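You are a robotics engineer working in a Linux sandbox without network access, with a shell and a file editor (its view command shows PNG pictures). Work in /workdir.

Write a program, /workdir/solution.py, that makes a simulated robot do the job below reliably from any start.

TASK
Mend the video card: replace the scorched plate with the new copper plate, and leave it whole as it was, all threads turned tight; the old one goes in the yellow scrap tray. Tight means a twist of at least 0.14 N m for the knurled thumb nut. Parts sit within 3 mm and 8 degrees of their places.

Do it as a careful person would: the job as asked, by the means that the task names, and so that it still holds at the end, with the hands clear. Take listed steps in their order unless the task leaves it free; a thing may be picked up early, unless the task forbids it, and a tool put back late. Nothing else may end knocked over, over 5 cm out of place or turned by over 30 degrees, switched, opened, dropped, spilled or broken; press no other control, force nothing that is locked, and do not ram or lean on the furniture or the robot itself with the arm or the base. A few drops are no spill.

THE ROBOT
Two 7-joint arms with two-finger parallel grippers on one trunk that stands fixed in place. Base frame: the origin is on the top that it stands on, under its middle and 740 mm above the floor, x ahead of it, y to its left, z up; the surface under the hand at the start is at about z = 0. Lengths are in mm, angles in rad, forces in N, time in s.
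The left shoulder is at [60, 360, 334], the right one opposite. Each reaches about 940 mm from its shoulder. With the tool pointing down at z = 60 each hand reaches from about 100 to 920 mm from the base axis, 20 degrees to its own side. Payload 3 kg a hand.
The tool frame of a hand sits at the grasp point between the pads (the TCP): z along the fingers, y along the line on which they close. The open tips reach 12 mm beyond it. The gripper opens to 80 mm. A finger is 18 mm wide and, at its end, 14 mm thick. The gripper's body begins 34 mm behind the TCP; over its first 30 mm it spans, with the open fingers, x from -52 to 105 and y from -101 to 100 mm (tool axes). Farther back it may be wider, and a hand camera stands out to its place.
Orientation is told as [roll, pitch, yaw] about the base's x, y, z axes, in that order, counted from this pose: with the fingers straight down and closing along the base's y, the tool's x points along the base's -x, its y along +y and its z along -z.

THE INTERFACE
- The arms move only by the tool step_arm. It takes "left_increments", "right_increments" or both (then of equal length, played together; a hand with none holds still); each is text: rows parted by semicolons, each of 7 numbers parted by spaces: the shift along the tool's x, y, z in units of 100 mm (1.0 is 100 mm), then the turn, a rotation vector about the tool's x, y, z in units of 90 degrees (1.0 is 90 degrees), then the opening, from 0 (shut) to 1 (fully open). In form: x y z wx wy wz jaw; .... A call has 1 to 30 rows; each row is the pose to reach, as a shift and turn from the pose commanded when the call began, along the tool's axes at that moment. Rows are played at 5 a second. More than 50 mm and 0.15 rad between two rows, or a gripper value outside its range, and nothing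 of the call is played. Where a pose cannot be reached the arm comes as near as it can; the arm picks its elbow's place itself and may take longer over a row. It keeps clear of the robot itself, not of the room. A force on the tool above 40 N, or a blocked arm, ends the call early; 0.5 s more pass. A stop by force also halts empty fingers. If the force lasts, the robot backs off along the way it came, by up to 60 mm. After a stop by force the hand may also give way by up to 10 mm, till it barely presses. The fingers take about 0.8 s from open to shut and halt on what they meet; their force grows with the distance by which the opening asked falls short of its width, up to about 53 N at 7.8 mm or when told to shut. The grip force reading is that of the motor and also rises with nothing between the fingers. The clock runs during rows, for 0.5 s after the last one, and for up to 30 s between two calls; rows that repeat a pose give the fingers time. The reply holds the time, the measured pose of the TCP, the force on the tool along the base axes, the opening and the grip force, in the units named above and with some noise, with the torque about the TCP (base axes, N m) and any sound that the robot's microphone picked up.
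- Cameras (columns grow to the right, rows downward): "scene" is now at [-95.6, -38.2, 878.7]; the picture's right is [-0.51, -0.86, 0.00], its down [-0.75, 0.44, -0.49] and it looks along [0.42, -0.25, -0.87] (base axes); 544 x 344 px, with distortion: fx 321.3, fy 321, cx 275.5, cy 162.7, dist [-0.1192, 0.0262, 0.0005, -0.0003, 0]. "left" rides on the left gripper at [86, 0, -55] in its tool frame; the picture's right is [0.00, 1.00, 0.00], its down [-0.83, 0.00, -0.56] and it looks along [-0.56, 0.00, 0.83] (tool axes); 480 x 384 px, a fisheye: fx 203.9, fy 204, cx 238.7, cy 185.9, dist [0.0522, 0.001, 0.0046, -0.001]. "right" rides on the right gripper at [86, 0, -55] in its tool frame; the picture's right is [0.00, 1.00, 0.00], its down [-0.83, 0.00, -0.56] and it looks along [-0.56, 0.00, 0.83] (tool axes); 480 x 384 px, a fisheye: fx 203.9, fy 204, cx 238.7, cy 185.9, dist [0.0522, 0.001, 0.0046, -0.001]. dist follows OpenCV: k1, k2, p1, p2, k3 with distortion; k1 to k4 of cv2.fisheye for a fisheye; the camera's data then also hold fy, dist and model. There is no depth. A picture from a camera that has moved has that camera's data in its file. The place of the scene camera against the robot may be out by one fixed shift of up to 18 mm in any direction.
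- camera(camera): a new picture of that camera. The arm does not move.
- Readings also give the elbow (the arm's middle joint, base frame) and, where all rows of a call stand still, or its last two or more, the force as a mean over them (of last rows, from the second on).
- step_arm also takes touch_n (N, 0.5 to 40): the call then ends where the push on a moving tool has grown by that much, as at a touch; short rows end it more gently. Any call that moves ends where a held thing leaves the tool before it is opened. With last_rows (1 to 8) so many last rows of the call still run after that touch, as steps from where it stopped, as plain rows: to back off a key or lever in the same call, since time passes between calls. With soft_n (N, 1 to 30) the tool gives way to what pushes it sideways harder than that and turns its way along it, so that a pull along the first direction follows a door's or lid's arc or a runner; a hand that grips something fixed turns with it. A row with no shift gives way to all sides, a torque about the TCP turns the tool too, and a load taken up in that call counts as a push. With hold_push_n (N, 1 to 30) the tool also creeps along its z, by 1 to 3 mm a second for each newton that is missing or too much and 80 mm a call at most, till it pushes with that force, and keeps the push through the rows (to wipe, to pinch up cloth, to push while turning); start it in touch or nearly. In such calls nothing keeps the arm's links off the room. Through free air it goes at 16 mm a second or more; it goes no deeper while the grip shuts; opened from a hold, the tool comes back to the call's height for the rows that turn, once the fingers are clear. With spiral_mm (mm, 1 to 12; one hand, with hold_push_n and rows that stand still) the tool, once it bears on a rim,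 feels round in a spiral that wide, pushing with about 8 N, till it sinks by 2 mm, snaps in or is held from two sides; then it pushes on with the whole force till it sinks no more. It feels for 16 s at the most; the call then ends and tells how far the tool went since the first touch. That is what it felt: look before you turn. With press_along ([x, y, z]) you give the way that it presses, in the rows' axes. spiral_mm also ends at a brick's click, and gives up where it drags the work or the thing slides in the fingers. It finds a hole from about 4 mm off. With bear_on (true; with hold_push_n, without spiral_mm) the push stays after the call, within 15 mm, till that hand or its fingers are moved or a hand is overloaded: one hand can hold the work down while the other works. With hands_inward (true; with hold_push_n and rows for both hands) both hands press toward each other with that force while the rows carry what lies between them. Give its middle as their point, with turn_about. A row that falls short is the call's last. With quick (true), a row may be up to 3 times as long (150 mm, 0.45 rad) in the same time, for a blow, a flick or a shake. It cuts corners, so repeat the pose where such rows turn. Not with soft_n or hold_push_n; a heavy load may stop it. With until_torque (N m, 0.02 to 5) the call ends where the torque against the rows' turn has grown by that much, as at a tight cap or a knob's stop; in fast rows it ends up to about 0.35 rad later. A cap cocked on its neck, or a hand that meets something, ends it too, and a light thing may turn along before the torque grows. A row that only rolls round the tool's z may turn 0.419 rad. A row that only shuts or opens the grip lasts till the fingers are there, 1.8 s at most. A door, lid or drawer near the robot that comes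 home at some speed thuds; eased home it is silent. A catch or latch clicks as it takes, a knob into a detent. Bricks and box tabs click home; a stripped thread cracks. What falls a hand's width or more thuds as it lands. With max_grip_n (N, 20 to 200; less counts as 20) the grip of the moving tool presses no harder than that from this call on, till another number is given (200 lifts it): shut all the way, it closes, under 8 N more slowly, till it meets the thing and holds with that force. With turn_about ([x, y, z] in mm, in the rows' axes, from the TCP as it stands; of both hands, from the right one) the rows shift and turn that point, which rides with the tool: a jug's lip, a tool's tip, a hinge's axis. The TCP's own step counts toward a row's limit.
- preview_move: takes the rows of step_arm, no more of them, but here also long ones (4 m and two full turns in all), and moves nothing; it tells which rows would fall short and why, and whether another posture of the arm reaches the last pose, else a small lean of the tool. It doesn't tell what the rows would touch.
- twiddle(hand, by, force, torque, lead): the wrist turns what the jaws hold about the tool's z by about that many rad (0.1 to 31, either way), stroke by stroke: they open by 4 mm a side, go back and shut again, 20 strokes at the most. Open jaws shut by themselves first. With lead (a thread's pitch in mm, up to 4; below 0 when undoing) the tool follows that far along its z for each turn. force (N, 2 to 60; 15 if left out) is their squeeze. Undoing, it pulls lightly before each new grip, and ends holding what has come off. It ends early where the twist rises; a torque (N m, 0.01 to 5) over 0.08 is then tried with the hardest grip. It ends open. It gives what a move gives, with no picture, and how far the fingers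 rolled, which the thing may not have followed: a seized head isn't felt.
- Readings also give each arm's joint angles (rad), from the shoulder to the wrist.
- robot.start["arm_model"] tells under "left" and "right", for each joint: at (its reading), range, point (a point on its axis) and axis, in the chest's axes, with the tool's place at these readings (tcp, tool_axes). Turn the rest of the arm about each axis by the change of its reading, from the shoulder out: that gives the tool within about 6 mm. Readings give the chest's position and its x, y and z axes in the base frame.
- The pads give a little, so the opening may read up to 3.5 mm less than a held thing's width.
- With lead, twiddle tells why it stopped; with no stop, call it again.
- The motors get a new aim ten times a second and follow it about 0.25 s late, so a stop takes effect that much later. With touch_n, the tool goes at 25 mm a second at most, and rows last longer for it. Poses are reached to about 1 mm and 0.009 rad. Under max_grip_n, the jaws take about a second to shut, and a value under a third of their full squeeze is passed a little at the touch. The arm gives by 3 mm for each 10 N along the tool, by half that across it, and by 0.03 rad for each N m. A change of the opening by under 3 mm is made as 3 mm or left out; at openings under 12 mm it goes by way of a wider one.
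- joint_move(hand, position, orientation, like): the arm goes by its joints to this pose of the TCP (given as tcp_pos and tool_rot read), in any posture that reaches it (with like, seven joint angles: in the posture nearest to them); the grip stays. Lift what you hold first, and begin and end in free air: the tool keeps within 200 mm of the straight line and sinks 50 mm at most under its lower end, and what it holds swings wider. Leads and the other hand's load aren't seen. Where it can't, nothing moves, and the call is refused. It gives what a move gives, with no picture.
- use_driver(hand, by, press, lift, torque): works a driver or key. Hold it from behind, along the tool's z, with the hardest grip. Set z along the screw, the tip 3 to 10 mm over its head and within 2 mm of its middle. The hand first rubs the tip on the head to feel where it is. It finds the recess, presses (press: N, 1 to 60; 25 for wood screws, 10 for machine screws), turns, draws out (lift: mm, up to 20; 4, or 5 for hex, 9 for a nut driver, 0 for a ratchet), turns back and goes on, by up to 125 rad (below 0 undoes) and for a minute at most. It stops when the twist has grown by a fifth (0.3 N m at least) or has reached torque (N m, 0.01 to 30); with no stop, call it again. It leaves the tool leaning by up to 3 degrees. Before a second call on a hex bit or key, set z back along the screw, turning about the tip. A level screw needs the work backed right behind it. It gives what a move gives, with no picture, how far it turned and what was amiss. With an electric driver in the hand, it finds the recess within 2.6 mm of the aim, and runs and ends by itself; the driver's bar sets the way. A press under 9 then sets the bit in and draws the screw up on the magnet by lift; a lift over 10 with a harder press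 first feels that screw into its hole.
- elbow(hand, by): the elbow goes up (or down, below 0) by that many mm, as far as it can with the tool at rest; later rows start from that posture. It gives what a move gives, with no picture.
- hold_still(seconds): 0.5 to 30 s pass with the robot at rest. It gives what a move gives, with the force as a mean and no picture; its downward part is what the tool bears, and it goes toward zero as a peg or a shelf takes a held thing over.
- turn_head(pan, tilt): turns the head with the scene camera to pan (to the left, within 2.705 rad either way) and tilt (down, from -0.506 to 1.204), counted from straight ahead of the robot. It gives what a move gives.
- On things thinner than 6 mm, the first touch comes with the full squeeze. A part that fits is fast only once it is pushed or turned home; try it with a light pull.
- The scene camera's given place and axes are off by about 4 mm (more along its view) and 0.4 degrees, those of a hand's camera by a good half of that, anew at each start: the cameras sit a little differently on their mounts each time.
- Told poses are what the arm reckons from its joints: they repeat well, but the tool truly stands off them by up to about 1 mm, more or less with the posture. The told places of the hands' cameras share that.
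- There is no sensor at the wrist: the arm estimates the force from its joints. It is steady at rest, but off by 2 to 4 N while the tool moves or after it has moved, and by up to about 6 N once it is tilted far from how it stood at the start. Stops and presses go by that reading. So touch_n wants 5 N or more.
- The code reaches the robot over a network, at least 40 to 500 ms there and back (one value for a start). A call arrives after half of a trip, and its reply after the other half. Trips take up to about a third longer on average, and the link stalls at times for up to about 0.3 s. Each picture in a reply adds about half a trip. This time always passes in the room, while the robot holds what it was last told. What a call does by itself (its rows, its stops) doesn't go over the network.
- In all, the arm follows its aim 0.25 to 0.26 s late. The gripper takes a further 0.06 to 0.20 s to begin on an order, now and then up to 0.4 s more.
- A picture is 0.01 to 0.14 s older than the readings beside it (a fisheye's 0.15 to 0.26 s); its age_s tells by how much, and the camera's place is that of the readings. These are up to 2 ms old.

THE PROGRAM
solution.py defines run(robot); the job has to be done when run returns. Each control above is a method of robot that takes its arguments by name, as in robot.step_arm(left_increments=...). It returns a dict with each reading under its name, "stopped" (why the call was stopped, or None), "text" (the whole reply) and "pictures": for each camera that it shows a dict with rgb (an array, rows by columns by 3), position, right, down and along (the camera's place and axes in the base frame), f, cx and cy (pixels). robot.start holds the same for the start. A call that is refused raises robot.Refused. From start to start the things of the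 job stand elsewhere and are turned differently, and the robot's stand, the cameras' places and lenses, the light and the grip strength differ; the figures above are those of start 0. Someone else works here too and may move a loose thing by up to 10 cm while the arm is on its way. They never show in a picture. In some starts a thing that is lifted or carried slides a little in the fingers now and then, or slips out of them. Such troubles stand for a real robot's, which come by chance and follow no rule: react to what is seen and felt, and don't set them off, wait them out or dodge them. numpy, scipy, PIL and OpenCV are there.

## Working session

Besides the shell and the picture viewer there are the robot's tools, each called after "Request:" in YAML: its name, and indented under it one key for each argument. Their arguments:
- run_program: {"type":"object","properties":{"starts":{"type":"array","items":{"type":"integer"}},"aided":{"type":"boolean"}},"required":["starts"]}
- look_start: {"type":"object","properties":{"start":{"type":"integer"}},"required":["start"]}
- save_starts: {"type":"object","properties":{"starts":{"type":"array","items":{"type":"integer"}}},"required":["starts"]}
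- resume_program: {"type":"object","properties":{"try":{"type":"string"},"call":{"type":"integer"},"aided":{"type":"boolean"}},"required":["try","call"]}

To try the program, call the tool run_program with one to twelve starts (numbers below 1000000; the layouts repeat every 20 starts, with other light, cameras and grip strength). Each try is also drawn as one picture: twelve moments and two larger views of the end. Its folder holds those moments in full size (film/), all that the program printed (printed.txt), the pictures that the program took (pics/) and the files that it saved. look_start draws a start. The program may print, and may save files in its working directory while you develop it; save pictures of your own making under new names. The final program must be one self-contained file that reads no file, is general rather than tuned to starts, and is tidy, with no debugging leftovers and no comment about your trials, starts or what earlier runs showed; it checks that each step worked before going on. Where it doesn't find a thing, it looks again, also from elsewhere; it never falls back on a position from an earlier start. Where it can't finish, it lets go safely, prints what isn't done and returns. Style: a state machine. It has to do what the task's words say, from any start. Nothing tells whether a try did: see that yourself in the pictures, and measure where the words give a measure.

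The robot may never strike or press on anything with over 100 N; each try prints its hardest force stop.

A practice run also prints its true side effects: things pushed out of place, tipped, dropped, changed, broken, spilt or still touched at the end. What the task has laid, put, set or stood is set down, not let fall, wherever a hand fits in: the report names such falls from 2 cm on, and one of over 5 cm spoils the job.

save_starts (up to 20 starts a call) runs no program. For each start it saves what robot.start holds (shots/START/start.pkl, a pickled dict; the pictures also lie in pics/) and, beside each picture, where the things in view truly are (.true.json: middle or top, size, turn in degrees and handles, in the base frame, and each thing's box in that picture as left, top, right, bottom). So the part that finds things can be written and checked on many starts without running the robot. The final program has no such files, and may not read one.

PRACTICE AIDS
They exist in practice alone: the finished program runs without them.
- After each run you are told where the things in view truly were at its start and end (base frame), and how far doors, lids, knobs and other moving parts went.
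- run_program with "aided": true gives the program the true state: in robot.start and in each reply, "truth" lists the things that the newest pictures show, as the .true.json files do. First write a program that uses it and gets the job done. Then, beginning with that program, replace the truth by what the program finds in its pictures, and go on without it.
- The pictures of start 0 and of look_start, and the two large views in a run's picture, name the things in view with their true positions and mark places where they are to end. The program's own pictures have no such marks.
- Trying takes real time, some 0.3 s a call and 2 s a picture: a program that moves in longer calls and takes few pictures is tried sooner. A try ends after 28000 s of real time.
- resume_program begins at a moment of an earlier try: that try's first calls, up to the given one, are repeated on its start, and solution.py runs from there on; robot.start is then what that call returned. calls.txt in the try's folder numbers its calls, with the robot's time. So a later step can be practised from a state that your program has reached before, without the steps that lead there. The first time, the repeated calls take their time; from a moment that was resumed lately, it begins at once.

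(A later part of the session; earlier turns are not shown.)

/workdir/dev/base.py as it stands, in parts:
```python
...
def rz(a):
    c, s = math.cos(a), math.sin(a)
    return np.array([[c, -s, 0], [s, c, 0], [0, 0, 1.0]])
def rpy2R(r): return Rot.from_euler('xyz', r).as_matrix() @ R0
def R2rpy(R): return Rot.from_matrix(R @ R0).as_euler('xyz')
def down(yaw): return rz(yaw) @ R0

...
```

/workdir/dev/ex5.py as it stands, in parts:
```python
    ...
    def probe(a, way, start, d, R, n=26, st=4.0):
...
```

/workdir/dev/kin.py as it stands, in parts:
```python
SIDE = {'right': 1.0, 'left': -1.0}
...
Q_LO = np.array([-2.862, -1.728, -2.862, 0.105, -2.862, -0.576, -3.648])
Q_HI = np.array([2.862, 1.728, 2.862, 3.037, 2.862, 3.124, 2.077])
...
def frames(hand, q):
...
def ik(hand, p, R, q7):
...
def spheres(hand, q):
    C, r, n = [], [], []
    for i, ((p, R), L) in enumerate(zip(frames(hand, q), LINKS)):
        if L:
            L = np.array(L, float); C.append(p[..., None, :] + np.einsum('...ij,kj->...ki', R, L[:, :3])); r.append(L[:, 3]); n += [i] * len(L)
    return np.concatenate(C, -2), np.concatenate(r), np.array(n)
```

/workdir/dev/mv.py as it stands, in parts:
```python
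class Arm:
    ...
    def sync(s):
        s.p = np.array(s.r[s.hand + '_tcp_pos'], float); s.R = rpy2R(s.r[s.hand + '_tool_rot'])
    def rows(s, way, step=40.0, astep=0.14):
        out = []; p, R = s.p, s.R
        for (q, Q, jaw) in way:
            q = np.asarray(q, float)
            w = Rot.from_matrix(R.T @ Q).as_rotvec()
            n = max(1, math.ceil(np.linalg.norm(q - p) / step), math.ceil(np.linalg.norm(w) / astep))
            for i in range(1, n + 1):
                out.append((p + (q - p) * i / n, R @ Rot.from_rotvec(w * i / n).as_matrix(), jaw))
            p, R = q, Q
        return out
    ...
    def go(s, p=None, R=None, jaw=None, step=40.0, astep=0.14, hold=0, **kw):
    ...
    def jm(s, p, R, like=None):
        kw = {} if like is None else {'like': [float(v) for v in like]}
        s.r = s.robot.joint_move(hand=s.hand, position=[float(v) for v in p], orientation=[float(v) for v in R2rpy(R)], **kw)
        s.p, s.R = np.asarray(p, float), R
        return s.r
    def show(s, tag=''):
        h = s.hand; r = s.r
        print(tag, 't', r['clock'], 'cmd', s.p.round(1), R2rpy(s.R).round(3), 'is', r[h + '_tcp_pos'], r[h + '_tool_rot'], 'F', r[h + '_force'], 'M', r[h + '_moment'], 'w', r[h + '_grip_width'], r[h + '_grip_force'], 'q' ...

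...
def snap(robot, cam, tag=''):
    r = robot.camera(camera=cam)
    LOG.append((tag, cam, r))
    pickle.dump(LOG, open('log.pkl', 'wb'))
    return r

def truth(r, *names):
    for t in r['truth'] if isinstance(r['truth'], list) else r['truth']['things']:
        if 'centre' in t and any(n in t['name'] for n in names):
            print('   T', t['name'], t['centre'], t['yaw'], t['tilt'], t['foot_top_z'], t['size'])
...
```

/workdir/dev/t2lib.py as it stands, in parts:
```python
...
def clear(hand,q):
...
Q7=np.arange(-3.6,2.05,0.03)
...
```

```bash
cd /workdir; cat > dev/t3.py <<'EOF'
exec(open('dev/base.py').read()+open('dev/kin.py').read()+open('dev/t2lib.py').read())
import re
np.set_printoptions(linewidth=200,suppress=True)
def jac(hand,q):
    F=frames(hand,q); s=SIDE[hand]; sg=[s,1,s,-1,s,-1,s]; p=F[-1][0]
    return np.array([np.r_[np.cross(R[:,2]*g,p-o)/1000,R[:,2]*g] for (o,R),g in zip(F,sg)]).T
def follow(hand,q,p,R):
    q=np.array(q,float); p0=frames(hand,q)[-1][0]
    for t in list(np.linspace(0,1,30))+[1]*5:
        a,A=frames(hand,q)[-1]; e=np.r_[(p0+(p-p0)*t-a)/1000,Rot.from_matrix(R@A.T).as_rotvec()]
        J=jac(hand,q); q=q+J.T@np.linalg.solve(J@J.T+1e-5*np.eye(6),e)
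    return q
for hand,q,way,start,d,R,st,txt in pickle.load(open('runs/008_start11/probe.pkl','rb')):
    k=int(re.search(r'\(row (\d+)',txt).group(1))-1.5
    q=follow(hand,q,np.array(start,float),R); p=np.array(start)+np.array(d)*st*k; q=follow(hand,q,p,R)
    C,r,n=spheres(hand,q); D=np.linalg.norm(C[:,None]-C,axis=-1)-r[:,None]-r
    m=(n[:,None]<=1)&(n>=4); D[~m]=999; i,j=np.unravel_index(D.argmin(),D.shape)
    h=n==7; rad=np.hypot(C[h,0]-60,C[h,1]+360)-r[h]
    print(p,round(math.degrees(R2rpy(R)[2])),'self',D.min().round(),n[i],n[j],i,j,'hand radial',rad.min().round(),rad.argmin(),q.round(2))
EOF
python3 dev/t3.py; python3 -c "
import pickle
for x in pickle.load(open('/workdir/runs/008_start11/probe.pkl','rb'))[::6]: print(x[-1][-170:])"
```

```text
[ 210. -380.   27.] 180 self 39.0 1 5 6 30 hand radial 105.0 0 [-0.67  0.24  0.18  2.97 -2.53  0.07 -1.11]
[ 190. -440.   27.] 180 self 47.0 0 5 3 31 hand radial 99.0 1 [-0.99  0.24  0.12  2.95 -2.59  0.05 -1.42]
[ 218. -380.   70.] 180 self 6.0 0 5 0 30 hand radial 113.0 0 [ 0.76  0.1  -1.17  2.97 -2.55 -0.16 -0.99]
[ 198. -440.   70.] 180 self 9.0 0 5 0 30 hand radial 107.0 1 [ 0.33  0.09 -1.12  2.97 -2.58 -0.16 -1.35]
[ 254. -380.  110.] 180 self 11.0 0 5 0 30 hand radial 149.0 0 [ 1.58  0.13 -1.83  2.84 -2.77 -0.36 -0.6 ]
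[ 234. -440.  110.] 180 self 10.0 0 5 0 30 hand radial 143.0 1 [ 1.36  0.11 -1.91  2.84 -2.84 -0.35 -0.84]
[ 222. -380.   27.] -150 self 52.0 1 5 6 30 hand radial 102.0 2 [-0.61  0.24  0.13  2.94 -2.48  0.05 -1.67]
[ 226. -440.   27.] -150 self 54.0 0 7 4 33 hand radial 100.0 1 [-0.79  0.26  0.02  2.89 -2.42  0.01 -2.02]
[ 214. -380.   70.] -150 self 2.0 0 5 0 30 hand radial 94.0 1 [ 0.77  0.09 -1.17  2.98 -2.58 -0.15 -1.48]
[ 226. -440.   70.] -150 self 24.0 0 4 0 24 hand radial 100.0 1 [ 0.31  0.14 -1.02  2.91 -2.48 -0.2  -1.88]
[ 254. -380.  110.] -150 self 12.0 0 5 0 30 hand radial 133.0 2 [ 1.6   0.12 -1.83  2.84 -2.8  -0.35 -1.08]
[ 234. -440.  110.] -150 self 11.0 0 5 0 30 hand radial 108.0 1 [ 1.38  0.1  -1.92  2.84 -2.86 -0.35 -1.33]
[ 254. -380.   27.] -120 self 55.0 0 7 4 33 hand radial 102.0 1 [-0.43  0.26 -0.    2.88 -2.32 -0.   -2.3 ]
[ 242. -440.   27.] -120 self 51.0 0 7 4 33 hand radial 96.0 1 [-0.68  0.27 -0.05  2.86 -2.34 -0.02 -2.58]
[ 254. -380.   70.] -120 self 29.0 0 4 0 24 hand radial 102.0 1 [ 0.65  0.17 -1.01  2.88 -2.43 -0.22 -2.1 ]
[ 242. -440.   70.] -120 self 36.0 0 4 0 24 hand radial 96.0 1 [ 0.31  0.17 -0.97  2.87 -2.45 -0.23 -2.38]
[ 250. -380.  110.] -120 self 10.0 0 5 0 30 hand radial 98.0 1 [ 1.68  0.12 -1.91  2.85 -2.82 -0.35 -1.59]
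[ 238. -440.  110.] -120 self 13.0 0 5 0 30 hand radial 93.0 1 [ 1.34  0.08 -1.86  2.83 -2.9  -0.35 -1.79]
[ 258. -380.   27.] -90 self 51.0 0 7 4 33 hand radial 97.0 1 [-0.41  0.26 -0.02  2.87 -2.3  -0.01 -2.85]
[ 230. -440.   27.] -90 self 50.0 0 7 4 33 hand radial 96.0 1 [-0.76  0.26  0.    2.88 -2.4   0.   -3.07]
[ 258. -380.   70.] -90 self 30.0 0 4 0 24 hand radial 97.0 1 [ 0.65  0.18 -1.01  2.87 -2.41 -0.23 -2.64]
[ 230. -440.   70.] -90 self 28.0 0 4 0 24 hand radial 96.0 2 [ 0.31  0.15 -1.    2.9  -2.47 -0.21 -2.92]
[ 254. -380.  110.] -90 self 12.0 0 5 0 30 hand radial 93.0 2 [ 1.61  0.11 -1.83  2.84 -2.82 -0.35 -2.1 ]
[ 234. -440.  110.] -90 self 11.0 0 5 0 30 hand radial 99.0 1 [ 1.39  0.1  -1.93  2.84 -2.87 -0.35 -2.37]
he robot's body; short by 6.0 mm and 0.0 rad; no clear posture reaches the last pose from here; it does with the tool turned by [0.0, 0.524, 0.0] rad about the base axes)
t: row 21, 22, 23, 24, 25, 26, 27, 28, 29, 30 (row 21: the arm would meet the robot's body; short by 6.0 mm and 0.0 rad; no clear posture reaches the last pose from here)
9, 20, 21, 22, 23, 24, 25, 26, 27, 28, 29, 30 (row 13: the arm would meet the robot's body; short by 5.0 mm and 0.0 rad; no clear posture reaches the last pose from here)
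9, 20, 21, 22, 23, 24, 25, 26, 27, 28, 29, 30 (row 12: the arm would meet the robot's body; short by 6.0 mm and 0.0 rad; no clear posture reaches the last pose from here)
```

```bash
cd /workdir; sed -i 's/math.ceil(np.linalg.norm(w) \/ astep))/math.ceil(np.linalg.norm(w) \/ (astep if np.linalg.norm(q - p) < 1e-6 else min(astep, 0.14))))/' dev/mv.py
cat > dev/exlib.py <<'EOF'
import time
def goto(a, p, yaw, q7=None, q0=None):
    R = down(yaw) if np.ndim(yaw) == 0 else yaw
    q = ik(a.hand, np.array(p, float), R, Q7); c = clear(a.hand, q).min(1); jm = np.minimum(q - Q_LO, Q_HI - q).min(1)
    sc = np.minimum(np.minimum(c, jm * 200), 50) - 10 * np.abs(q - (a.r[a.hand + '_joint angles'] if q0 is None else q0))[:, :6].sum(1)
    if q7 is not None: sc -= 30 * np.abs(q[:, 6] - q7)
    a.jm(p, R, q[sc.argmax()])
def yaw_for(a, p, q7, q0=(0.8, 0.2, 0.3, 2.6, -0.2, 0.4)):
    best = None
    for y in np.arange(-3.14, 3.14, 0.05):
        q = ik(a.hand, np.array(p, float), down(y), [q7])
        if len(q):
            d = np.abs(q[:, :6] - q0).sum(1).min()
            if best is None or d < best[0]: best = (d, y)
    return best[1]
def roll(a, ang, dz=0.0, pre=(), post=(), step=0.4, **kw):
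    n = math.ceil(abs(ang) / step)
    rows = [(a.p, a.R, j) for j in pre]
    j = rows[-1][2] if rows else a.jaw
    rows += [(a.p + [0, 0, dz * i / n], rz(ang * i / n) @ a.R, j) for i in range(1, n + 1)]
    rows += [(rows[-1][0] + [0, 0, z], rows[-1][1], j2) for z, j2 in post]
    txt = '; '.join(' '.join('%.5f' % v for v in [*(a.R.T @ (p - a.p) / 100), 0, 0, -w / (math.pi / 2), j]) for (p, R, j), w in zip(rows, [0] * len(pre) + [ang * i / n for i in range(1, n + 1)] + [ang] * len(post)))
    a.r = a.robot.step_arm(**{a.hand + '_increments': txt}, **kw)
    a.p, a.R, a.jaw = rows[-1]
    if a.r['stopped']: print('STOP', a.r['stopped']); a.sync()
    return a.r
def settle(a, p, R, n=3, tag=''):
    for i in range(n):
        m, M = np.array(a.r[a.hand + '_tcp_pos']), rpy2R(a.r[a.hand + '_tool_rot'])
        e, w = np.array(p) - m, Rot.from_matrix(R @ M.T).as_rotvec()
        print('   settle', tag, e.round(2), w.round(4))
        if np.abs(e).max() < 0.25 and np.abs(w).max() < 0.0025: break
        a.go(a.p + e, Rot.from_rotvec(w).as_matrix() @ a.R, hold=1)
EOF
cat > dev/ex6.py <<'EOF'
def run(robot):
    t0 = time.time(); print('real start', t0)
    a = Arm(robot, 'right')
    def view(pos, R, tag):
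        a.go(pos, R, hold=1); a.show(tag); return snap(robot, 'right', tag)
    a.go([380, -183, 335])
    for ny in (-16, 156):
        y0 = yaw_for(a, [195, ny, 68], 1.3)
        goto(a, [195, ny, 110], y0, 1.3); a.go([195, ny, 67], jaw=0.45); settle(a, [195, ny, 67], down(y0)); a.show('at nut')
        for i in range(14):
            r = roll(a, 4.2, 0.7 * 4.2 / 6.283, pre=[0.0], post=[(0, 0), (1.5, 0), (1.5, 0), (1.5, 0)], max_grip_n=30); a.show('turned'); truth(r, 'nut') if i % 3 == 0 or i > 9 else 0
            print('   mean', r.get('right_mean force'))
            if r['right_force'][2] > -1.5 and i > 8: break
            a.p = a.p + [0, 0, 0]; a.go(a.p + [0, 0, -1.5])
            roll(a, -4.2, pre=[0.38])
        print('real', time.time() - t0)
        r = view(a.p + [0, 0, 8], a.R, 'nut up'); truth(r, 'nut')
        r = view(a.p + [0, 0, 20], a.R, 'nut up'); truth(r, 'nut')
        goto(a, [300, ny, 100], 1.57); a.go([300, ny, 22])
        r = a.go([300, ny, 10], step=3, touch_n=6); a.show('touch')
        a.go(jaw=0.45, hold=1); r = view([300, ny, 60], a.R, 'parked'); truth(r, 'nut', 'copper')
        a.go([300, ny, 110], jaw=1)
    view([195, 70, 100], down(1.57), 'nonuts')
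    a.go([195, 70, 36]); settle(a, [195, 70, 36], down(math.pi / 2)); view(a.p, a.R, 'at stack')
    a.go(jaw=0, max_grip_n=200, hold=3); a.show('gripped'); print(a.r.get('right_mean force')); truth(snap(robot, 'right', 'gripped'), 'sink', 'fan', 'scor')
    for z in (46, 60, 84):
        a.go(a.p * [1, 1, 0] + [0, 0, z], step=6, hold=3); a.show('lift'); print(a.r.get('right_mean force')); truth(snap(robot, 'right', 'lift'), 'sink', 'fan', 'scor')
    a.go(a.p + [165, 0, 0], step=20); a.go(a.p + [0, 0, -60], step=15); a.go(a.p + [0, 0, -12], step=3, touch_n=6); a.show('touch')
    a.go(jaw=1, hold=1); r = view([360, 70, 110], a.R, 'stack parked'); truth(r, 'sink', 'fan', 'scor', 'copper')
    view([195, 100, 100], down(1.57), 'bare'); view([195, 70, 45], down(1.57), 'bare'); view([215, 70, 100], down(0), 'bare'); view([195, 70, 40], down(0), 'bare')
    view([195, 70, 100], down(0), 'bare')
    print('real end', time.time() - t0)
EOF
cat dev/base.py dev/mv.py dev/kin.py dev/t2lib.py dev/exlib.py dev/ex6.py > solution.py
```

```text
(no output)
```

Request:
run_program:
  starts: [5,8,12,7]
  aided: true

```text
start 5: the program ran to its end; ended at 277 s after 121 calls; force stops 4, the hardest at 59 N; side effects: none; picture: runs/009_start5/film.png
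truly, at the start (base frame, mm): copper plate middle [92.0, -108.0, 16.0], turned -87.0 degrees; wide heat sink middle [195.0, 70.0, 30.0], turned -90.0 degrees; card fan middle [195.0, 103.0, 42.0], turned -90.0 degrees; card fan middle [195.0, 37.0, 42.0], turned -90.0 degrees; fan shroud middle [195.0, 70.0, 37.0], turned -90.0 degrees; knurled thumb nut middle [195.0, 156.0, 64.0], turned -90.0 degrees; knurled thumb nut middle [195.0, -16.0, 64.0], turned -90.0 degrees; yellow scrap tray top [316.0, -218.0, 4.0], turned 90.0 degrees; video card leaflet middle [548.0, 99.0, 133.0], turned -81.0 degrees; yellow scrap tray middle [316.0, -218.0, 12.0], turned -90.0 degrees
truly, at the end (base frame, mm): copper plate middle [92.0, -108.0, 16.0], turned -87.0 degrees; wide heat sink middle [195.0, 70.0, 30.0], turned -91.0 degrees; card fan middle [195.0, 103.0, 42.0], turned -91.0 degrees; card fan middle [195.0, 37.0, 42.0], turned -91.0 degrees; fan shroud middle [195.0, 70.0, 38.0], turned -91.0 degrees; knurled thumb nut middle [300.0, 157.0, 12.0], turned -4.0 degrees; knurled thumb nut middle [300.0, -16.0, 12.0], turned 0.0 degrees; yellow scrap tray top [316.0, -218.0, 4.0], turned 90.0 degrees; plate holder middle [95.0, -147.0, 7.0], turned -87.0 degrees; yellow scrap tray middle [316.0, -218.0, 12.0], turned -90.0 degrees; video card leaflet middle [548.0, 99.0, 133.0], turned -81.0 degrees
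ped in row 3 (right hand): the force on the tool passed its limit at 59 N (the readings are from after the stop); the commanded pose is now the measured one
STOP stopped in row 3 (right hand): the force on the tool changed by as much as was asked; the commanded pose now lies on the row's line, as far along as the tool got
touch t 259.2 cmd [196.6  70.7  67. ] [ 0.014 -0.005  1.578] is [196.6, 70.7, 67.0] [0.014, -0.005, 1.578] F [0.9, -0.6, 0.2] M [0.1, 0.33, -0.26] w 57.2 42.8 q [-0.052, 0.813, 1.162, 2.438, -1.232, 0.77, 0.496]
stack parked t 262.8 cmd [360.  70. 110.] [ 0.014 -0.005  1.578] is [360.9, 70.0, 109.7] [0.016, -0.005, 1.578] F [0.1, 0.1, -0.5] M [0.0, 0.23, -0.14] w 79.9 0.0 q [-0.258, 0.848, 1.21, 2.224, -1.073, 0.904, 0.072]
   T copper plate [92.0, -108.0, 16.0] -87.0 0 [13.0, 19.0] [40.0, 40.0, 6.0]
   T wide heat sink [195.0, 70.0, 30.0] -90.0 0 [20.0, 40.0] [188.0, 58.0, 20.0]
   T card fan [195.0, 103.0, 42.0] -90.0 0 [36.0, 48.0] [52.0, 52.0, 12.0]
   T card fan [195.0, 37.0, 42.0] -90.0 0 [36.0, 48.0] [52.0, 52.0, 12.0]
   T fan shroud [195.0, 70.0, 38.0] -90.0 0 [23.0, 52.0] [188.0, 58.0, 29.0]
bare t 265.6 cmd [195. 100. 100.] [0.   0.   1.57] is [195.6, 99.8, 99.3] [0.0, 0.002, 1.571] F [2.0, -1.2, 0.3] M [0.13, 0.47, -0.1] w 79.9 0.2 q [-0.026, 0.791, 1.234, 2.372, -1.126, 0.84, 0.461]
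bare t 267.8 cmd [195.  70.  45.] [0.   0.   1.57] is [195.6, 69.8, 44.1] [0.0, 0.0, 1.571] F [-0.2, 0.0, 1.8] M [0.1, 0.4, 0.12] w 79.9 0.0 q [0.017, 0.829, 1.08, 2.417, -1.292, 0.744, 0.546]
STOP stopped in row 9 (right hand): the force on the tool passed its limit at 48 N (the readings are from after the stop); the commanded pose is now the measured one
bare t 271.1 cmd [195.   66.2  66.3] [-0.015  0.01   1.016] is [195.0, 66.2, 66.3] [-0.015, 0.01, 1.016] F [0.9, 0.1, -0.1] M [0.1, 0.26, 0.0] w 79.9 0.0 q [0.009, 0.717, 1.114, 2.45, -1.161, 0.717, 1.04]
STOP stopped in row 5 (right hand): the force on the tool passed its limit at 46 N (the readings are from after the stop); the commanded pose is now the measured one
bare t 273.6 cmd [194.8  69.7  64.3] [-0.002  0.002  0.512] is [194.8, 69.7, 64.3] [-0.002, 0.002, 0.512] F [0.5, -1.4, 0.7] M [0.21, 0.3, 0.16] w 79.9 0.1 q [0.056, 0.675, 1.061, 2.452, -1.122, 0.651, 1.522]
bare t 276.2 cmd [195.  70. 100.] [ 0.  0. -0.] is [194.9, 69.6, 99.2] [0.0, -0.002, -0.002] F [0.2, -0.2, -0.7] M [0.08, 0.26, -0.04] w 79.9 0.1 q [0.009, 0.522, 1.141, 2.496, -0.909, 0.613, 1.904]
real end 337.5322480201721

start 8: the program ran to its end; ended at 242 s after 121 calls; force stops 7, the hardest at 142 N; side effects: gpu shroud is still touched; picture: runs/009_start8/film.png
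truly, at the start (base frame, mm): copper plate middle [191.0, -140.0, 16.0], turned -86.0 degrees; wide heat sink middle [195.0, 70.0, 30.0], turned -90.0 degrees; card fan middle [195.0, 103.0, 42.0], turned -90.0 degrees; card fan middle [195.0, 37.0, 42.0], turned -90.0 degrees; fan shroud middle [195.0, 70.0, 37.0], turned -90.0 degrees; knurled thumb nut middle [195.0, 156.0, 64.0], turned -90.0 degrees; knurled thumb nut middle [195.0, -16.0, 64.0], turned -90.0 degrees; yellow scrap tray top [316.0, -218.0, 4.0], turned 90.0 degrees; video card leaflet middle [538.0, 162.0, 133.0], turned -86.0 degrees; screen care kit leaflet middle [901.0, 60.0, 133.0], turned 90.0 degrees; yellow scrap tray middle [316.0, -218.0, 12.0], turned -90.0 degrees
truly, at the end (base frame, mm): copper plate middle [191.0, -140.0, 16.0], turned -86.0 degrees; wide heat sink middle [194.0, 70.0, 30.0], turned -90.0 degrees; card fan middle [256.0, 94.0, 12.0], turned -92.0 degrees; card fan middle [203.0, 30.0, 46.0], turned -108.0 degrees; fan shroud middle [233.0, 61.0, 63.0], turned -116.0 degrees; knurled thumb nut middle [300.0, -17.0, 12.0], turned 7.0 degrees; yellow scrap tray top [316.0, -218.0, 4.0], turned 90.0 degrees; video card leaflet middle [538.0, 162.0, 133.0], turned -86.0 degrees; plate holder middle [194.0, -179.0, 7.0], turned -86.0 degrees; yellow scrap tray middle [316.0, -218.0, 12.0], turned -90.0 degrees; screen care kit leaflet middle [901.0, 60.0, 133.0], turned 90.0 degrees
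d in row 3 (right hand): the force on the tool passed its limit at 56 N (the readings are from after the stop); the commanded pose is now the measured one
stack parked t 233.2 cmd [209.5  71.1  72.2] [ 0.04  -0.005  1.585] is [209.5, 71.1, 72.2] [0.04, -0.005, 1.585] F [0.2, -0.1, -1.3] M [0.08, 0.02, -0.03] w 80.0 0.0 q [-0.089, 0.822, 1.176, 2.424, -1.187, 0.777, 0.424]
   T copper plate [191.0, -140.0, 16.0] -86.0 0 [13.0, 19.0] [40.0, 40.0, 6.0]
   T wide heat sink [194.0, 71.0, 30.0] -90.0 0 [20.0, 40.0] [188.0, 58.0, 20.0]
   T card fan [210.0, 97.0, 46.0] -85.0 0 [40.0, 52.0] [52.0, 52.0, 12.0]
   T card fan [208.0, 41.0, 46.0] -95.0 0 [40.0, 52.0] [52.0, 52.0, 12.0]
   T fan shroud [195.0, 70.0, 45.0] -90.0 5 [28.0, 62.0] [188.0, 58.0, 29.0]
bare t 234.8 cmd [195. 100. 100.] [0.   0.   1.57] is [193.4, 99.8, 100.1] [0.002, 0.004, 1.576] F [-0.2, -0.8, -1.1] M [0.04, 0.02, 0.0] w 80.0 0.0 q [-0.024, 0.789, 1.236, 2.374, -1.117, 0.841, 0.457]
STOP stopped in row 3 (right hand): the force on the tool passed its limit at 142 N (the readings are from after the stop); the commanded pose is now the measured one
bare t 236.2 cmd [195.8  74.6  52.8] [-0.002  0.     1.578] is [195.8, 74.6, 52.8] [-0.002, 0.0, 1.578] F [0.3, -1.9, 3.9] M [0.12, -0.08, 0.01] w 80.0 0.1 q [0.01, 0.822, 1.105, 2.414, -1.265, 0.756, 0.529]
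STOP stopped in row 9 (right hand): the force on the tool passed its limit at 54 N (the readings are from after the stop); the commanded pose is now the measured one
bare t 238.9 cmd [220.9  67.9  72.1] [-0.022 -0.005  0.639] is [220.9, 67.9, 72.1] [-0.022, -0.005, 0.639] F [3.0, -1.4, -4.8] M [-0.03, 0.05, 0.33] w 80.0 0.0 q [0.002, 0.67, 1.087, 2.433, -1.101, 0.693, 1.333]
STOP stopped in row 3 (right hand): the force on the tool passed its limit at 56 N (the readings are from after the stop); the commanded pose is now the measured one
bare t 240.2 cmd [229.7  65.9  68.7] [-0.061 -0.003  0.536] is [229.7, 65.9, 68.7] [-0.061, -0.003, 0.536] F [3.3, -0.7, -0.3] M [-0.28, -0.2, 0.32] w 80.0 0.1 q [0.03, 0.661, 1.061, 2.412, -1.08, 0.723, 1.415]
STOP stopped in row 3 (right hand): the force on the tool passed its limit at 66 N (the readings are from after the stop); the commanded pose is now the measured one
bare t 241.5 cmd [237.5  62.3  69.5] [-0.078 -0.012  0.459] is [237.5, 62.3, 69.5] [-0.078, -0.012, 0.459] F [4.3, -1.2, -2.5] M [-0.29, -0.09, 0.39] w 80.0 0.2 q [0.037, 0.639, 1.045, 2.412, -1.059, 0.724, 1.47]
real end 309.38797187805176

start 12: the program ran to its end; ended at 322 s after 138 calls; force stops 1, the hardest at 128 N; side effects: none; picture: runs/009_start12/film.png
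truly, at the start (base frame, mm): copper plate middle [171.0, -115.0, 16.0], turned -104.0 degrees; wide heat sink middle [195.0, 70.0, 30.0], turned -90.0 degrees; card fan middle [195.0, 103.0, 42.0], turned -90.0 degrees; card fan middle [195.0, 37.0, 42.0], turned -90.0 degrees; fan shroud middle [195.0, 70.0, 37.0], turned -90.0 degrees; knurled thumb nut middle [195.0, 156.0, 64.0], turned -90.0 degrees; knurled thumb nut middle [195.0, -16.0, 64.0], turned -90.0 degrees; yellow scrap tray top [316.0, -218.0, 4.0], turned 90.0 degrees; video card leaflet middle [544.0, 78.0, 133.0], turned -81.0 degrees; yellow scrap tray middle [316.0, -218.0, 12.0], turned -90.0 degrees
truly, at the end (base frame, mm): copper plate middle [171.0, -115.0, 16.0], turned -104.0 degrees; wide heat sink middle [359.0, 71.0, 10.0], turned -90.0 degrees; card fan middle [359.0, 104.0, 22.0], turned -90.0 degrees; card fan middle [359.0, 38.0, 22.0], turned -90.0 degrees; fan shroud middle [359.0, 71.0, 18.0], turned -90.0 degrees; knurled thumb nut middle [300.0, 156.0, 12.0], turned -126.0 degrees; knurled thumb nut middle [360.0, -15.0, 44.0], turned 33.0 degrees; scorched plate middle [195.0, 70.0, 17.0], turned -90.0 degrees; yellow scrap tray top [316.0, -218.0, 4.0], turned 90.0 degrees; plate holder middle [162.0, -153.0, 7.0], turned -104.0 degrees; yellow scrap tray middle [316.0, -218.0, 12.0], turned -90.0 degrees; video card leaflet middle [544.0, 78.0, 133.0], turned -81.0 degrees
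[0.0, 0.003, 1.573] F [0.4, 1.4, -5.4] M [-0.12, 0.11, -0.06] w 57.5 42.2 q [0.106, 0.524, 1.033, 2.487, -0.922, 0.571, 0.342]
[0.34, 1.43, -5.32]
   T wide heat sink [194.0, 70.0, 76.0] -90.0 0 [66.0, 87.0] [188.0, 58.0, 20.0]
   T card fan [194.0, 103.0, 88.0] -90.0 0 [82.0, 94.0] [52.0, 52.0, 12.0]
   T card fan [194.0, 37.0, 88.0] -90.0 0 [82.0, 94.0] [52.0, 52.0, 12.0]
   T fan shroud [194.0, 70.0, 84.0] -90.0 0 [69.0, 99.0] [188.0, 58.0, 29.0]
STOP stopped in row 4 (right hand): the force on the tool changed by as much as was asked; the commanded pose now lies on the row's line, as far along as the tool got
touch t 306.1 cmd [359.5  69.9  16.4] [0.    0.003 1.573] is [359.5, 69.9, 16.4] [0.0, 0.003, 1.573] F [-1.3, 0.8, -3.6] M [0.0, 0.08, 0.04] w 57.5 41.6 q [0.099, 0.789, 0.775, 2.182, -1.045, 0.614, 0.087]
stack parked t 309.3 cmd [360.  70. 110.] [0.    0.003 1.573] is [360.2, 68.9, 109.7] [0.0, 0.003, 1.571] F [-0.3, 0.4, -1.6] M [-0.03, 0.0, -0.01] w 79.6 0.1 q [-0.079, 0.593, 1.005, 2.262, -0.81, 0.712, -0.061]
   T copper plate [171.0, -115.0, 16.0] -104.0 0 [13.0, 19.0] [40.0, 40.0, 6.0]
   T wide heat sink [359.0, 71.0, 10.0] -90.0 0 [0.0, 20.0] [188.0, 58.0, 20.0]
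   T card fan [359.0, 104.0, 22.0] -90.0 0 [16.0, 28.0] [52.0, 52.0, 12.0]
   T card fan [359.0, 38.0, 22.0] -90.0 0 [16.0, 28.0] [52.0, 52.0, 12.0]
   T fan shroud [359.0, 71.0, 18.0] -90.0 0 [3.0, 32.0] [188.0, 58.0, 29.0]
   T scorched plate [195.0, 70.0, 17.0] -90.0 0 [14.0, 20.0] [40.0, 40.0, 6.0]
bare t 311.8 cmd [195. 100. 100.] [0.   0.   1.57] is [195.4, 99.1, 99.3] [0.0, 0.003, 1.573] F [1.1, 0.9, -0.9] M [0.21, 0.18, 0.08] w 79.6 0.0 q [0.147, 0.536, 1.052, 2.409, -0.85, 0.634, 0.302]
bare t 313.7 cmd [195.  70.  45.] [0.   0.   1.57] is [195.5, 68.8, 45.2] [0.0, 0.003, 1.573] F [-1.2, 0.2, -1.1] M [0.06, 0.13, 0.16] w 79.6 0.0 q [0.25, 0.59, 0.859, 2.45, -1.033, 0.515, 0.417]
bare t 317.6 cmd [215.  70. 100.] [-0.  0. -0.] is [215.2, 69.5, 99.9] [0.0, 0.0, 0.0] F [-0.5, 0.3, -0.8] M [0.06, 0.06, -0.02] w 79.6 0.1 q [0.305, 0.314, 0.84, 2.519, -0.532, 0.466, 1.604]
bare t 319.6 cmd [195.  70.  40.] [0. 0. 0.] is [195.1, 68.6, 39.5] [0.0, 0.0, 0.002] F [0.4, 1.1, -0.2] M [-0.14, 0.17, 0.04] w 79.6 0.1 q [0.538, 0.469, 0.593, 2.482, -0.791, 0.363, 1.833]
bare t 321.6 cmd [195.  70. 100.] [0. 0. 0.] is [195.4, 69.1, 100.3] [0.0, 0.0, 0.002] F [-1.2, 0.2, -1.2] M [-0.02, 0.06, -0.01] w 79.6 0.1 q [0.318, 0.3, 0.864, 2.541, -0.532, 0.459, 1.644]
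real end 391.35887336730957

start 7: the program ran to its end; ended at 248 s after 121 calls; force stops 1, the hardest at 80 N; side effects: none; picture: runs/009_start7/film.png
truly, at the start (base frame, mm): copper plate middle [172.0, -136.0, 16.0], turned -95.0 degrees; wide heat sink middle [195.0, 70.0, 30.0], turned -90.0 degrees; card fan middle [195.0, 103.0, 42.0], turned -90.0 degrees; card fan middle [195.0, 37.0, 42.0], turned -90.0 degrees; fan shroud middle [195.0, 70.0, 37.0], turned -90.0 degrees; knurled thumb nut middle [195.0, 156.0, 64.0], turned -90.0 degrees; knurled thumb nut middle [195.0, -16.0, 64.0], turned -90.0 degrees; yellow scrap tray top [316.0, -218.0, 4.0], turned 90.0 degrees; video card leaflet middle [541.0, 123.0, 133.0], turned -77.0 degrees; yellow scrap tray middle [316.0, -218.0, 12.0], turned -90.0 degrees; screen care kit leaflet middle [901.0, 60.0, 133.0], turned 90.0 degrees
truly, at the end (base frame, mm): copper plate middle [172.0, -136.0, 16.0], turned -95.0 degrees; wide heat sink middle [360.0, 70.0, 10.0], turned -90.0 degrees; card fan middle [361.0, 103.0, 22.0], turned -90.0 degrees; card fan middle [360.0, 37.0, 22.0], turned -90.0 degrees; fan shroud middle [360.0, 70.0, 18.0], turned -90.0 degrees; knurled thumb nut middle [300.0, 156.0, 12.0], turned -4.0 degrees; knurled thumb nut middle [360.0, -16.0, 44.0], turned 161.0 degrees; scorched plate middle [195.0, 70.0, 17.0], turned -90.0 degrees; yellow scrap tray top [316.0, -218.0, 4.0], turned 90.0 degrees; plate holder middle [169.0, -175.0, 7.0], turned -95.0 degrees; video card leaflet middle [541.0, 123.0, 133.0], turned -77.0 degrees; yellow scrap tray middle [316.0, -218.0, 12.0], turned -90.0 degrees; screen care kit leaflet middle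 [901.0, 60.0, 133.0], turned 90.0 degrees
[-0.17, -0.09, 0.0] w 57.7 42.2 q [-0.091, 0.799, 1.229, 2.452, -1.215, 0.813, 0.51]
[-0.2, 0.81, -2.01]
   T wide heat sink [195.0, 70.0, 77.0] -90.0 1 [66.0, 88.0] [188.0, 58.0, 20.0]
   T card fan [195.0, 103.0, 89.0] -90.0 1 [83.0, 96.0] [52.0, 52.0, 12.0]
   T card fan [195.0, 37.0, 88.0] -90.0 1 [82.0, 95.0] [52.0, 52.0, 12.0]
   T fan shroud [194.0, 70.0, 84.0] -90.0 1 [69.0, 100.0] [188.0, 58.0, 29.0]
STOP stopped in row 4 (right hand): the force on the tool changed by as much as was asked; the commanded pose now lies on the row's line, as far along as the tool got
touch t 233.7 cmd [360.2  69.6  16.5] [-0.007  0.005  1.566] is [360.2, 69.6, 16.5] [-0.007, 0.005, 1.566] F [-0.4, 0.1, -1.4] M [-0.07, -0.05, 0.12] w 57.7 42.3 q [-0.101, 0.988, 0.99, 2.157, -1.292, 0.82, 0.201]
stack parked t 236.5 cmd [360.  70. 110.] [-0.007  0.005  1.566] is [360.0, 69.5, 109.7] [-0.007, 0.004, 1.566] F [0.7, 0.3, 0.4] M [-0.02, -0.01, 0.08] w 79.8 0.1 q [-0.255, 0.843, 1.213, 2.229, -1.096, 0.915, 0.108]
   T copper plate [172.0, -136.0, 16.0] -95.0 0 [13.0, 19.0] [40.0, 40.0, 6.0]
   T wide heat sink [360.0, 70.0, 10.0] -90.0 0 [0.0, 20.0] [188.0, 58.0, 20.0]
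   T card fan [361.0, 103.0, 22.0] -90.0 0 [16.0, 28.0] [52.0, 52.0, 12.0]
   T card fan [360.0, 37.0, 22.0] -90.0 0 [16.0, 28.0] [52.0, 52.0, 12.0]
   T fan shroud [360.0, 70.0, 18.0] -90.0 0 [3.0, 32.0] [188.0, 58.0, 29.0]
   T scorched plate [195.0, 70.0, 17.0] -90.0 0 [14.0, 20.0] [40.0, 40.0, 6.0]
bare t 238.8 cmd [195. 100. 100.] [0.   0.   1.57] is [194.9, 99.2, 100.7] [0.002, -0.005, 1.571] F [-0.5, 0.3, 0.5] M [0.08, -0.11, 0.07] w 79.8 0.1 q [-0.042, 0.805, 1.248, 2.377, -1.14, 0.846, 0.469]
bare t 240.4 cmd [195.  70.  45.] [0.   0.   1.57] is [194.6, 69.5, 45.1] [0.004, -0.005, 1.571] F [-0.8, 0.1, 0.4] M [0.08, -0.16, 0.18] w 79.8 0.0 q [0.003, 0.841, 1.093, 2.423, -1.306, 0.75, 0.555]
bare t 244.0 cmd [215.  70. 100.] [ 0.  0. -0.] is [214.9, 69.0, 100.4] [0.005, 0.002, 0.003] F [-0.8, 1.1, 1.0] M [-0.13, -0.12, 0.07] w 79.8 0.1 q [-0.049, 0.564, 1.159, 2.475, -0.944, 0.644, 1.874]
bare t 245.7 cmd [195.  70.  40.] [0. 0. 0.] is [194.7, 70.0, 39.9] [0.005, 0.002, 0.005] F [-0.8, -0.3, 0.2] M [0.02, -0.08, 0.16] w 79.8 0.2 q [0.169, 0.679, 0.93, 2.433, -1.157, 0.578, 2.058]
bare t 247.3 cmd [195.  70. 100.] [0. 0. 0.] is [195.1, 69.5, 100.7] [0.005, 0.002, 0.005] F [-0.9, 1.2, 1.0] M [-0.05, -0.14, 0.02] w 79.8 0.1 q [0.028, 0.487, 1.122, 2.505, -0.864, 0.585, 1.866]
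real end 318.43986105918884
```

```bash
cd /workdir; f() { sed -E 's/cmd \[[^]]*\] \[[^]]*\] is//; s/ q \[.*//; s/knurled thumb //; s/\[[0-9., ]*\]$//' $1 | cut -c1-150; }; echo "== 7"; f runs/009_start7/printed.txt | grep -v "mean\|156.0, 64.0" | sed -n '1,8p;16,34p'; echo "== 5"; f runs/009_start5/printed.txt | grep -v "mean" | grep -A14 "^at stack" | tail -15;  f runs/009_start5/printed.txt | grep -B1 -A4 "^lift" | tail -22 | grep -v fan
```

```text
== 7
real start 1798830761.6420228
   settle  [-0.5  0.4  0. ] [-0.0021  0.0019  0.001 ]
   settle  [ 0.5 -0.4 -0.2] [-0.0021  0.0019  0.001 ]
   settle  [-0.4  0.   0.1] [ 0.0052 -0.0037 -0.001 ]
at nut t 8.4  [194.6, -16.3, 66.9] [0.003, 0.004, 0.061] F [0.3, 1.3, 0.8] M [-0.18, 0.0, 0.04] w 36.3 0.0
turned t 12.9  [194.9, -15.4, 67.8] [0.003, 0.0, -2.016] F [2.8, 2.0, -2.9] M [-0.07, -0.13, -0.02] w 20.0 25.2
   T nut [195.0, -16.0, 64.0] 151.0 0 [52.0, 76.0] 
turned t 21.6  [194.9, -16.0, 67.9] [0.004, 0.002, -2.019] F [-0.8, 1.2, -0.9] M [-0.01, -0.04, 0.03] w 19.6 25.0
turned t 73.6  [194.7, -15.9, 70.9] [0.002, 0.004, -2.021] F [-0.5, 2.1, -3.7] M [-0.03, -0.06, -0.04] w 19.1 24.7
turned t 82.3  [194.8, -16.0, 72.2] [0.0, 0.0, -2.024] F [-0.4, 1.0, 0.2] M [-0.09, -0.14, -0.11] w 19.6 25.0
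turned t 91.1  [194.6, -15.9, 73.4] [0.002, 0.004, -2.025] F [0.7, 0.1, -0.1] M [0.13, -0.03, 0.08] w 20.0 25.2
   T nut [195.0, -16.0, 70.0] 156.0 0 [58.0, 82.0] 
real 107.82922172546387
nut up t 92.2  [194.7, -15.9, 81.8] [0.002, 0.004, -2.025] F [0.6, -0.1, 2.5] M [-0.02, 0.02, -0.05] w 19.3 23.1
   T nut [195.0, -16.0, 68.0] 159.0 0 [56.0, 80.0] 
STOP stopped in row 2 (right hand): the held thing left the tool; the commanded pose is now the measured one
nut up t 93.5  [194.8, -15.7, 101.6] [-0.003, 0.002, -2.024] F [0.8, 1.3, -0.6] M [-0.07, -0.05, -0.03] w 7.8 0.0
   T nut [195.0, -16.0, 68.0] 161.0 0 [56.0, 80.0] 
STOP stopped in row 2 (right hand): the force on the tool passed its limit at 80 N (the readings are from after the stop); the commanded pose is now t
STOP stopped in row 3 (right hand): the force on the tool changed by as much as was asked; the commanded pose now lies on the row's line, as far along
touch t 100.6  [300.8, -15.2, 40.7] [0.01, -0.002, 1.571] F [1.2, 2.3, 1.3] M [-0.22, 0.01, 0.01] w 0.0 0.0
parked t 103.2  [299.3, -16.4, 59.5] [0.0, 0.007, 1.572] F [-0.7, 1.5, 0.1] M [-0.15, -0.19, 0.01] w 36.1 0.0
   T copper plate [172.0, -136.0, 16.0] -95.0 0 [13.0, 19.0] 
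   T nut [195.0, -16.0, 68.0] 161.0 0 [56.0, 80.0] 
   settle  [ 0.  -0.3  0.4] [ 0.0028 -0.0035  0.001 ]
   settle  [ 0.3  0.7 -0.6] 
   settle  [-0.5 -0.6  0.3] [-0.0049 -0.001  -0.001 ]
== 5
at stack t 243.1  [194.6, 70.2, 36.0] [0.007, 0.002, 1.576] F [0.9, -1.1, 0.2] M [0.19, 0.01, -0.04] w 79.6 0.0
gripped t 245.8  [194.6, 70.1, 36.0] [0.005, -0.002, 1.576] F [1.0, -1.2, 0.2] M [0.25, 0.28, -0.04] w 57.6 44.9
[0.99, -1.23, 0.5]
   T wide heat sink [194.0, 70.0, 30.0] -90.0 0 [20.0, 40.0] 
   T card fan [194.0, 103.0, 42.0] -90.0 0 [36.0, 48.0] 
   T card fan [194.0, 37.0, 42.0] -90.0 0 [36.0, 48.0] 
   T fan shroud [194.0, 70.0, 38.0] -90.0 0 [23.0, 52.0] 
lift t 248.4  [194.8, 70.2, 44.1] [0.005, -0.004, 1.576] F [0.9, -1.4, -1.2] M [0.27, 0.29, 0.0] w 57.6 44.9
[0.75, -1.52, -1.32]
   T wide heat sink [195.0, 70.0, 30.0] -90.0 0 [20.0, 40.0] 
   T card fan [194.0, 103.0, 42.0] -90.0 0 [36.0, 48.0] 
   T card fan [195.0, 37.0, 42.0] -90.0 0 [36.0, 48.0] 
   T fan shroud [195.0, 70.0, 38.0] -90.0 0 [23.0, 52.0] 
lift t 251.2  [194.5, 70.2, 58.7] [0.005, -0.004, 1.576] F [0.7, -1.1, -3.7] M [0.05, 0.29, 0.0] w 57.6 45.0
[0.56, -1.04, -3.65]
lift t 248.4  [194.8, 70.2, 44.1] [0.005, -0.004, 1.576] F [0.9, -1.4, -1.2] M [0.27, 0.29, 0.0] w 57.6 44.9
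[0.75, -1.52, -1.32]
   T wide heat sink [195.0, 70.0, 30.0] -90.0 0 [20.0, 40.0] 
lift t 251.2  [194.5, 70.2, 58.7] [0.005, -0.004, 1.576] F [0.7, -1.1, -3.7] M [0.05, 0.29, 0.0] w 57.6 45.0
[0.56, -1.04, -3.65]
   T wide heat sink [194.0, 70.0, 45.0] -90.0 0 [34.0, 55.0] 
lift t 254.2  [194.6, 69.7, 82.0] [0.005, -0.004, 1.576] F [0.2, -1.0, -4.0] M [0.22, 0.36, -0.05] w 57.6 44.6
[0.31, -1.06, -3.91]
   T wide heat sink [194.0, 70.0, 68.0] -90.0 0 [58.0, 78.0] 
```

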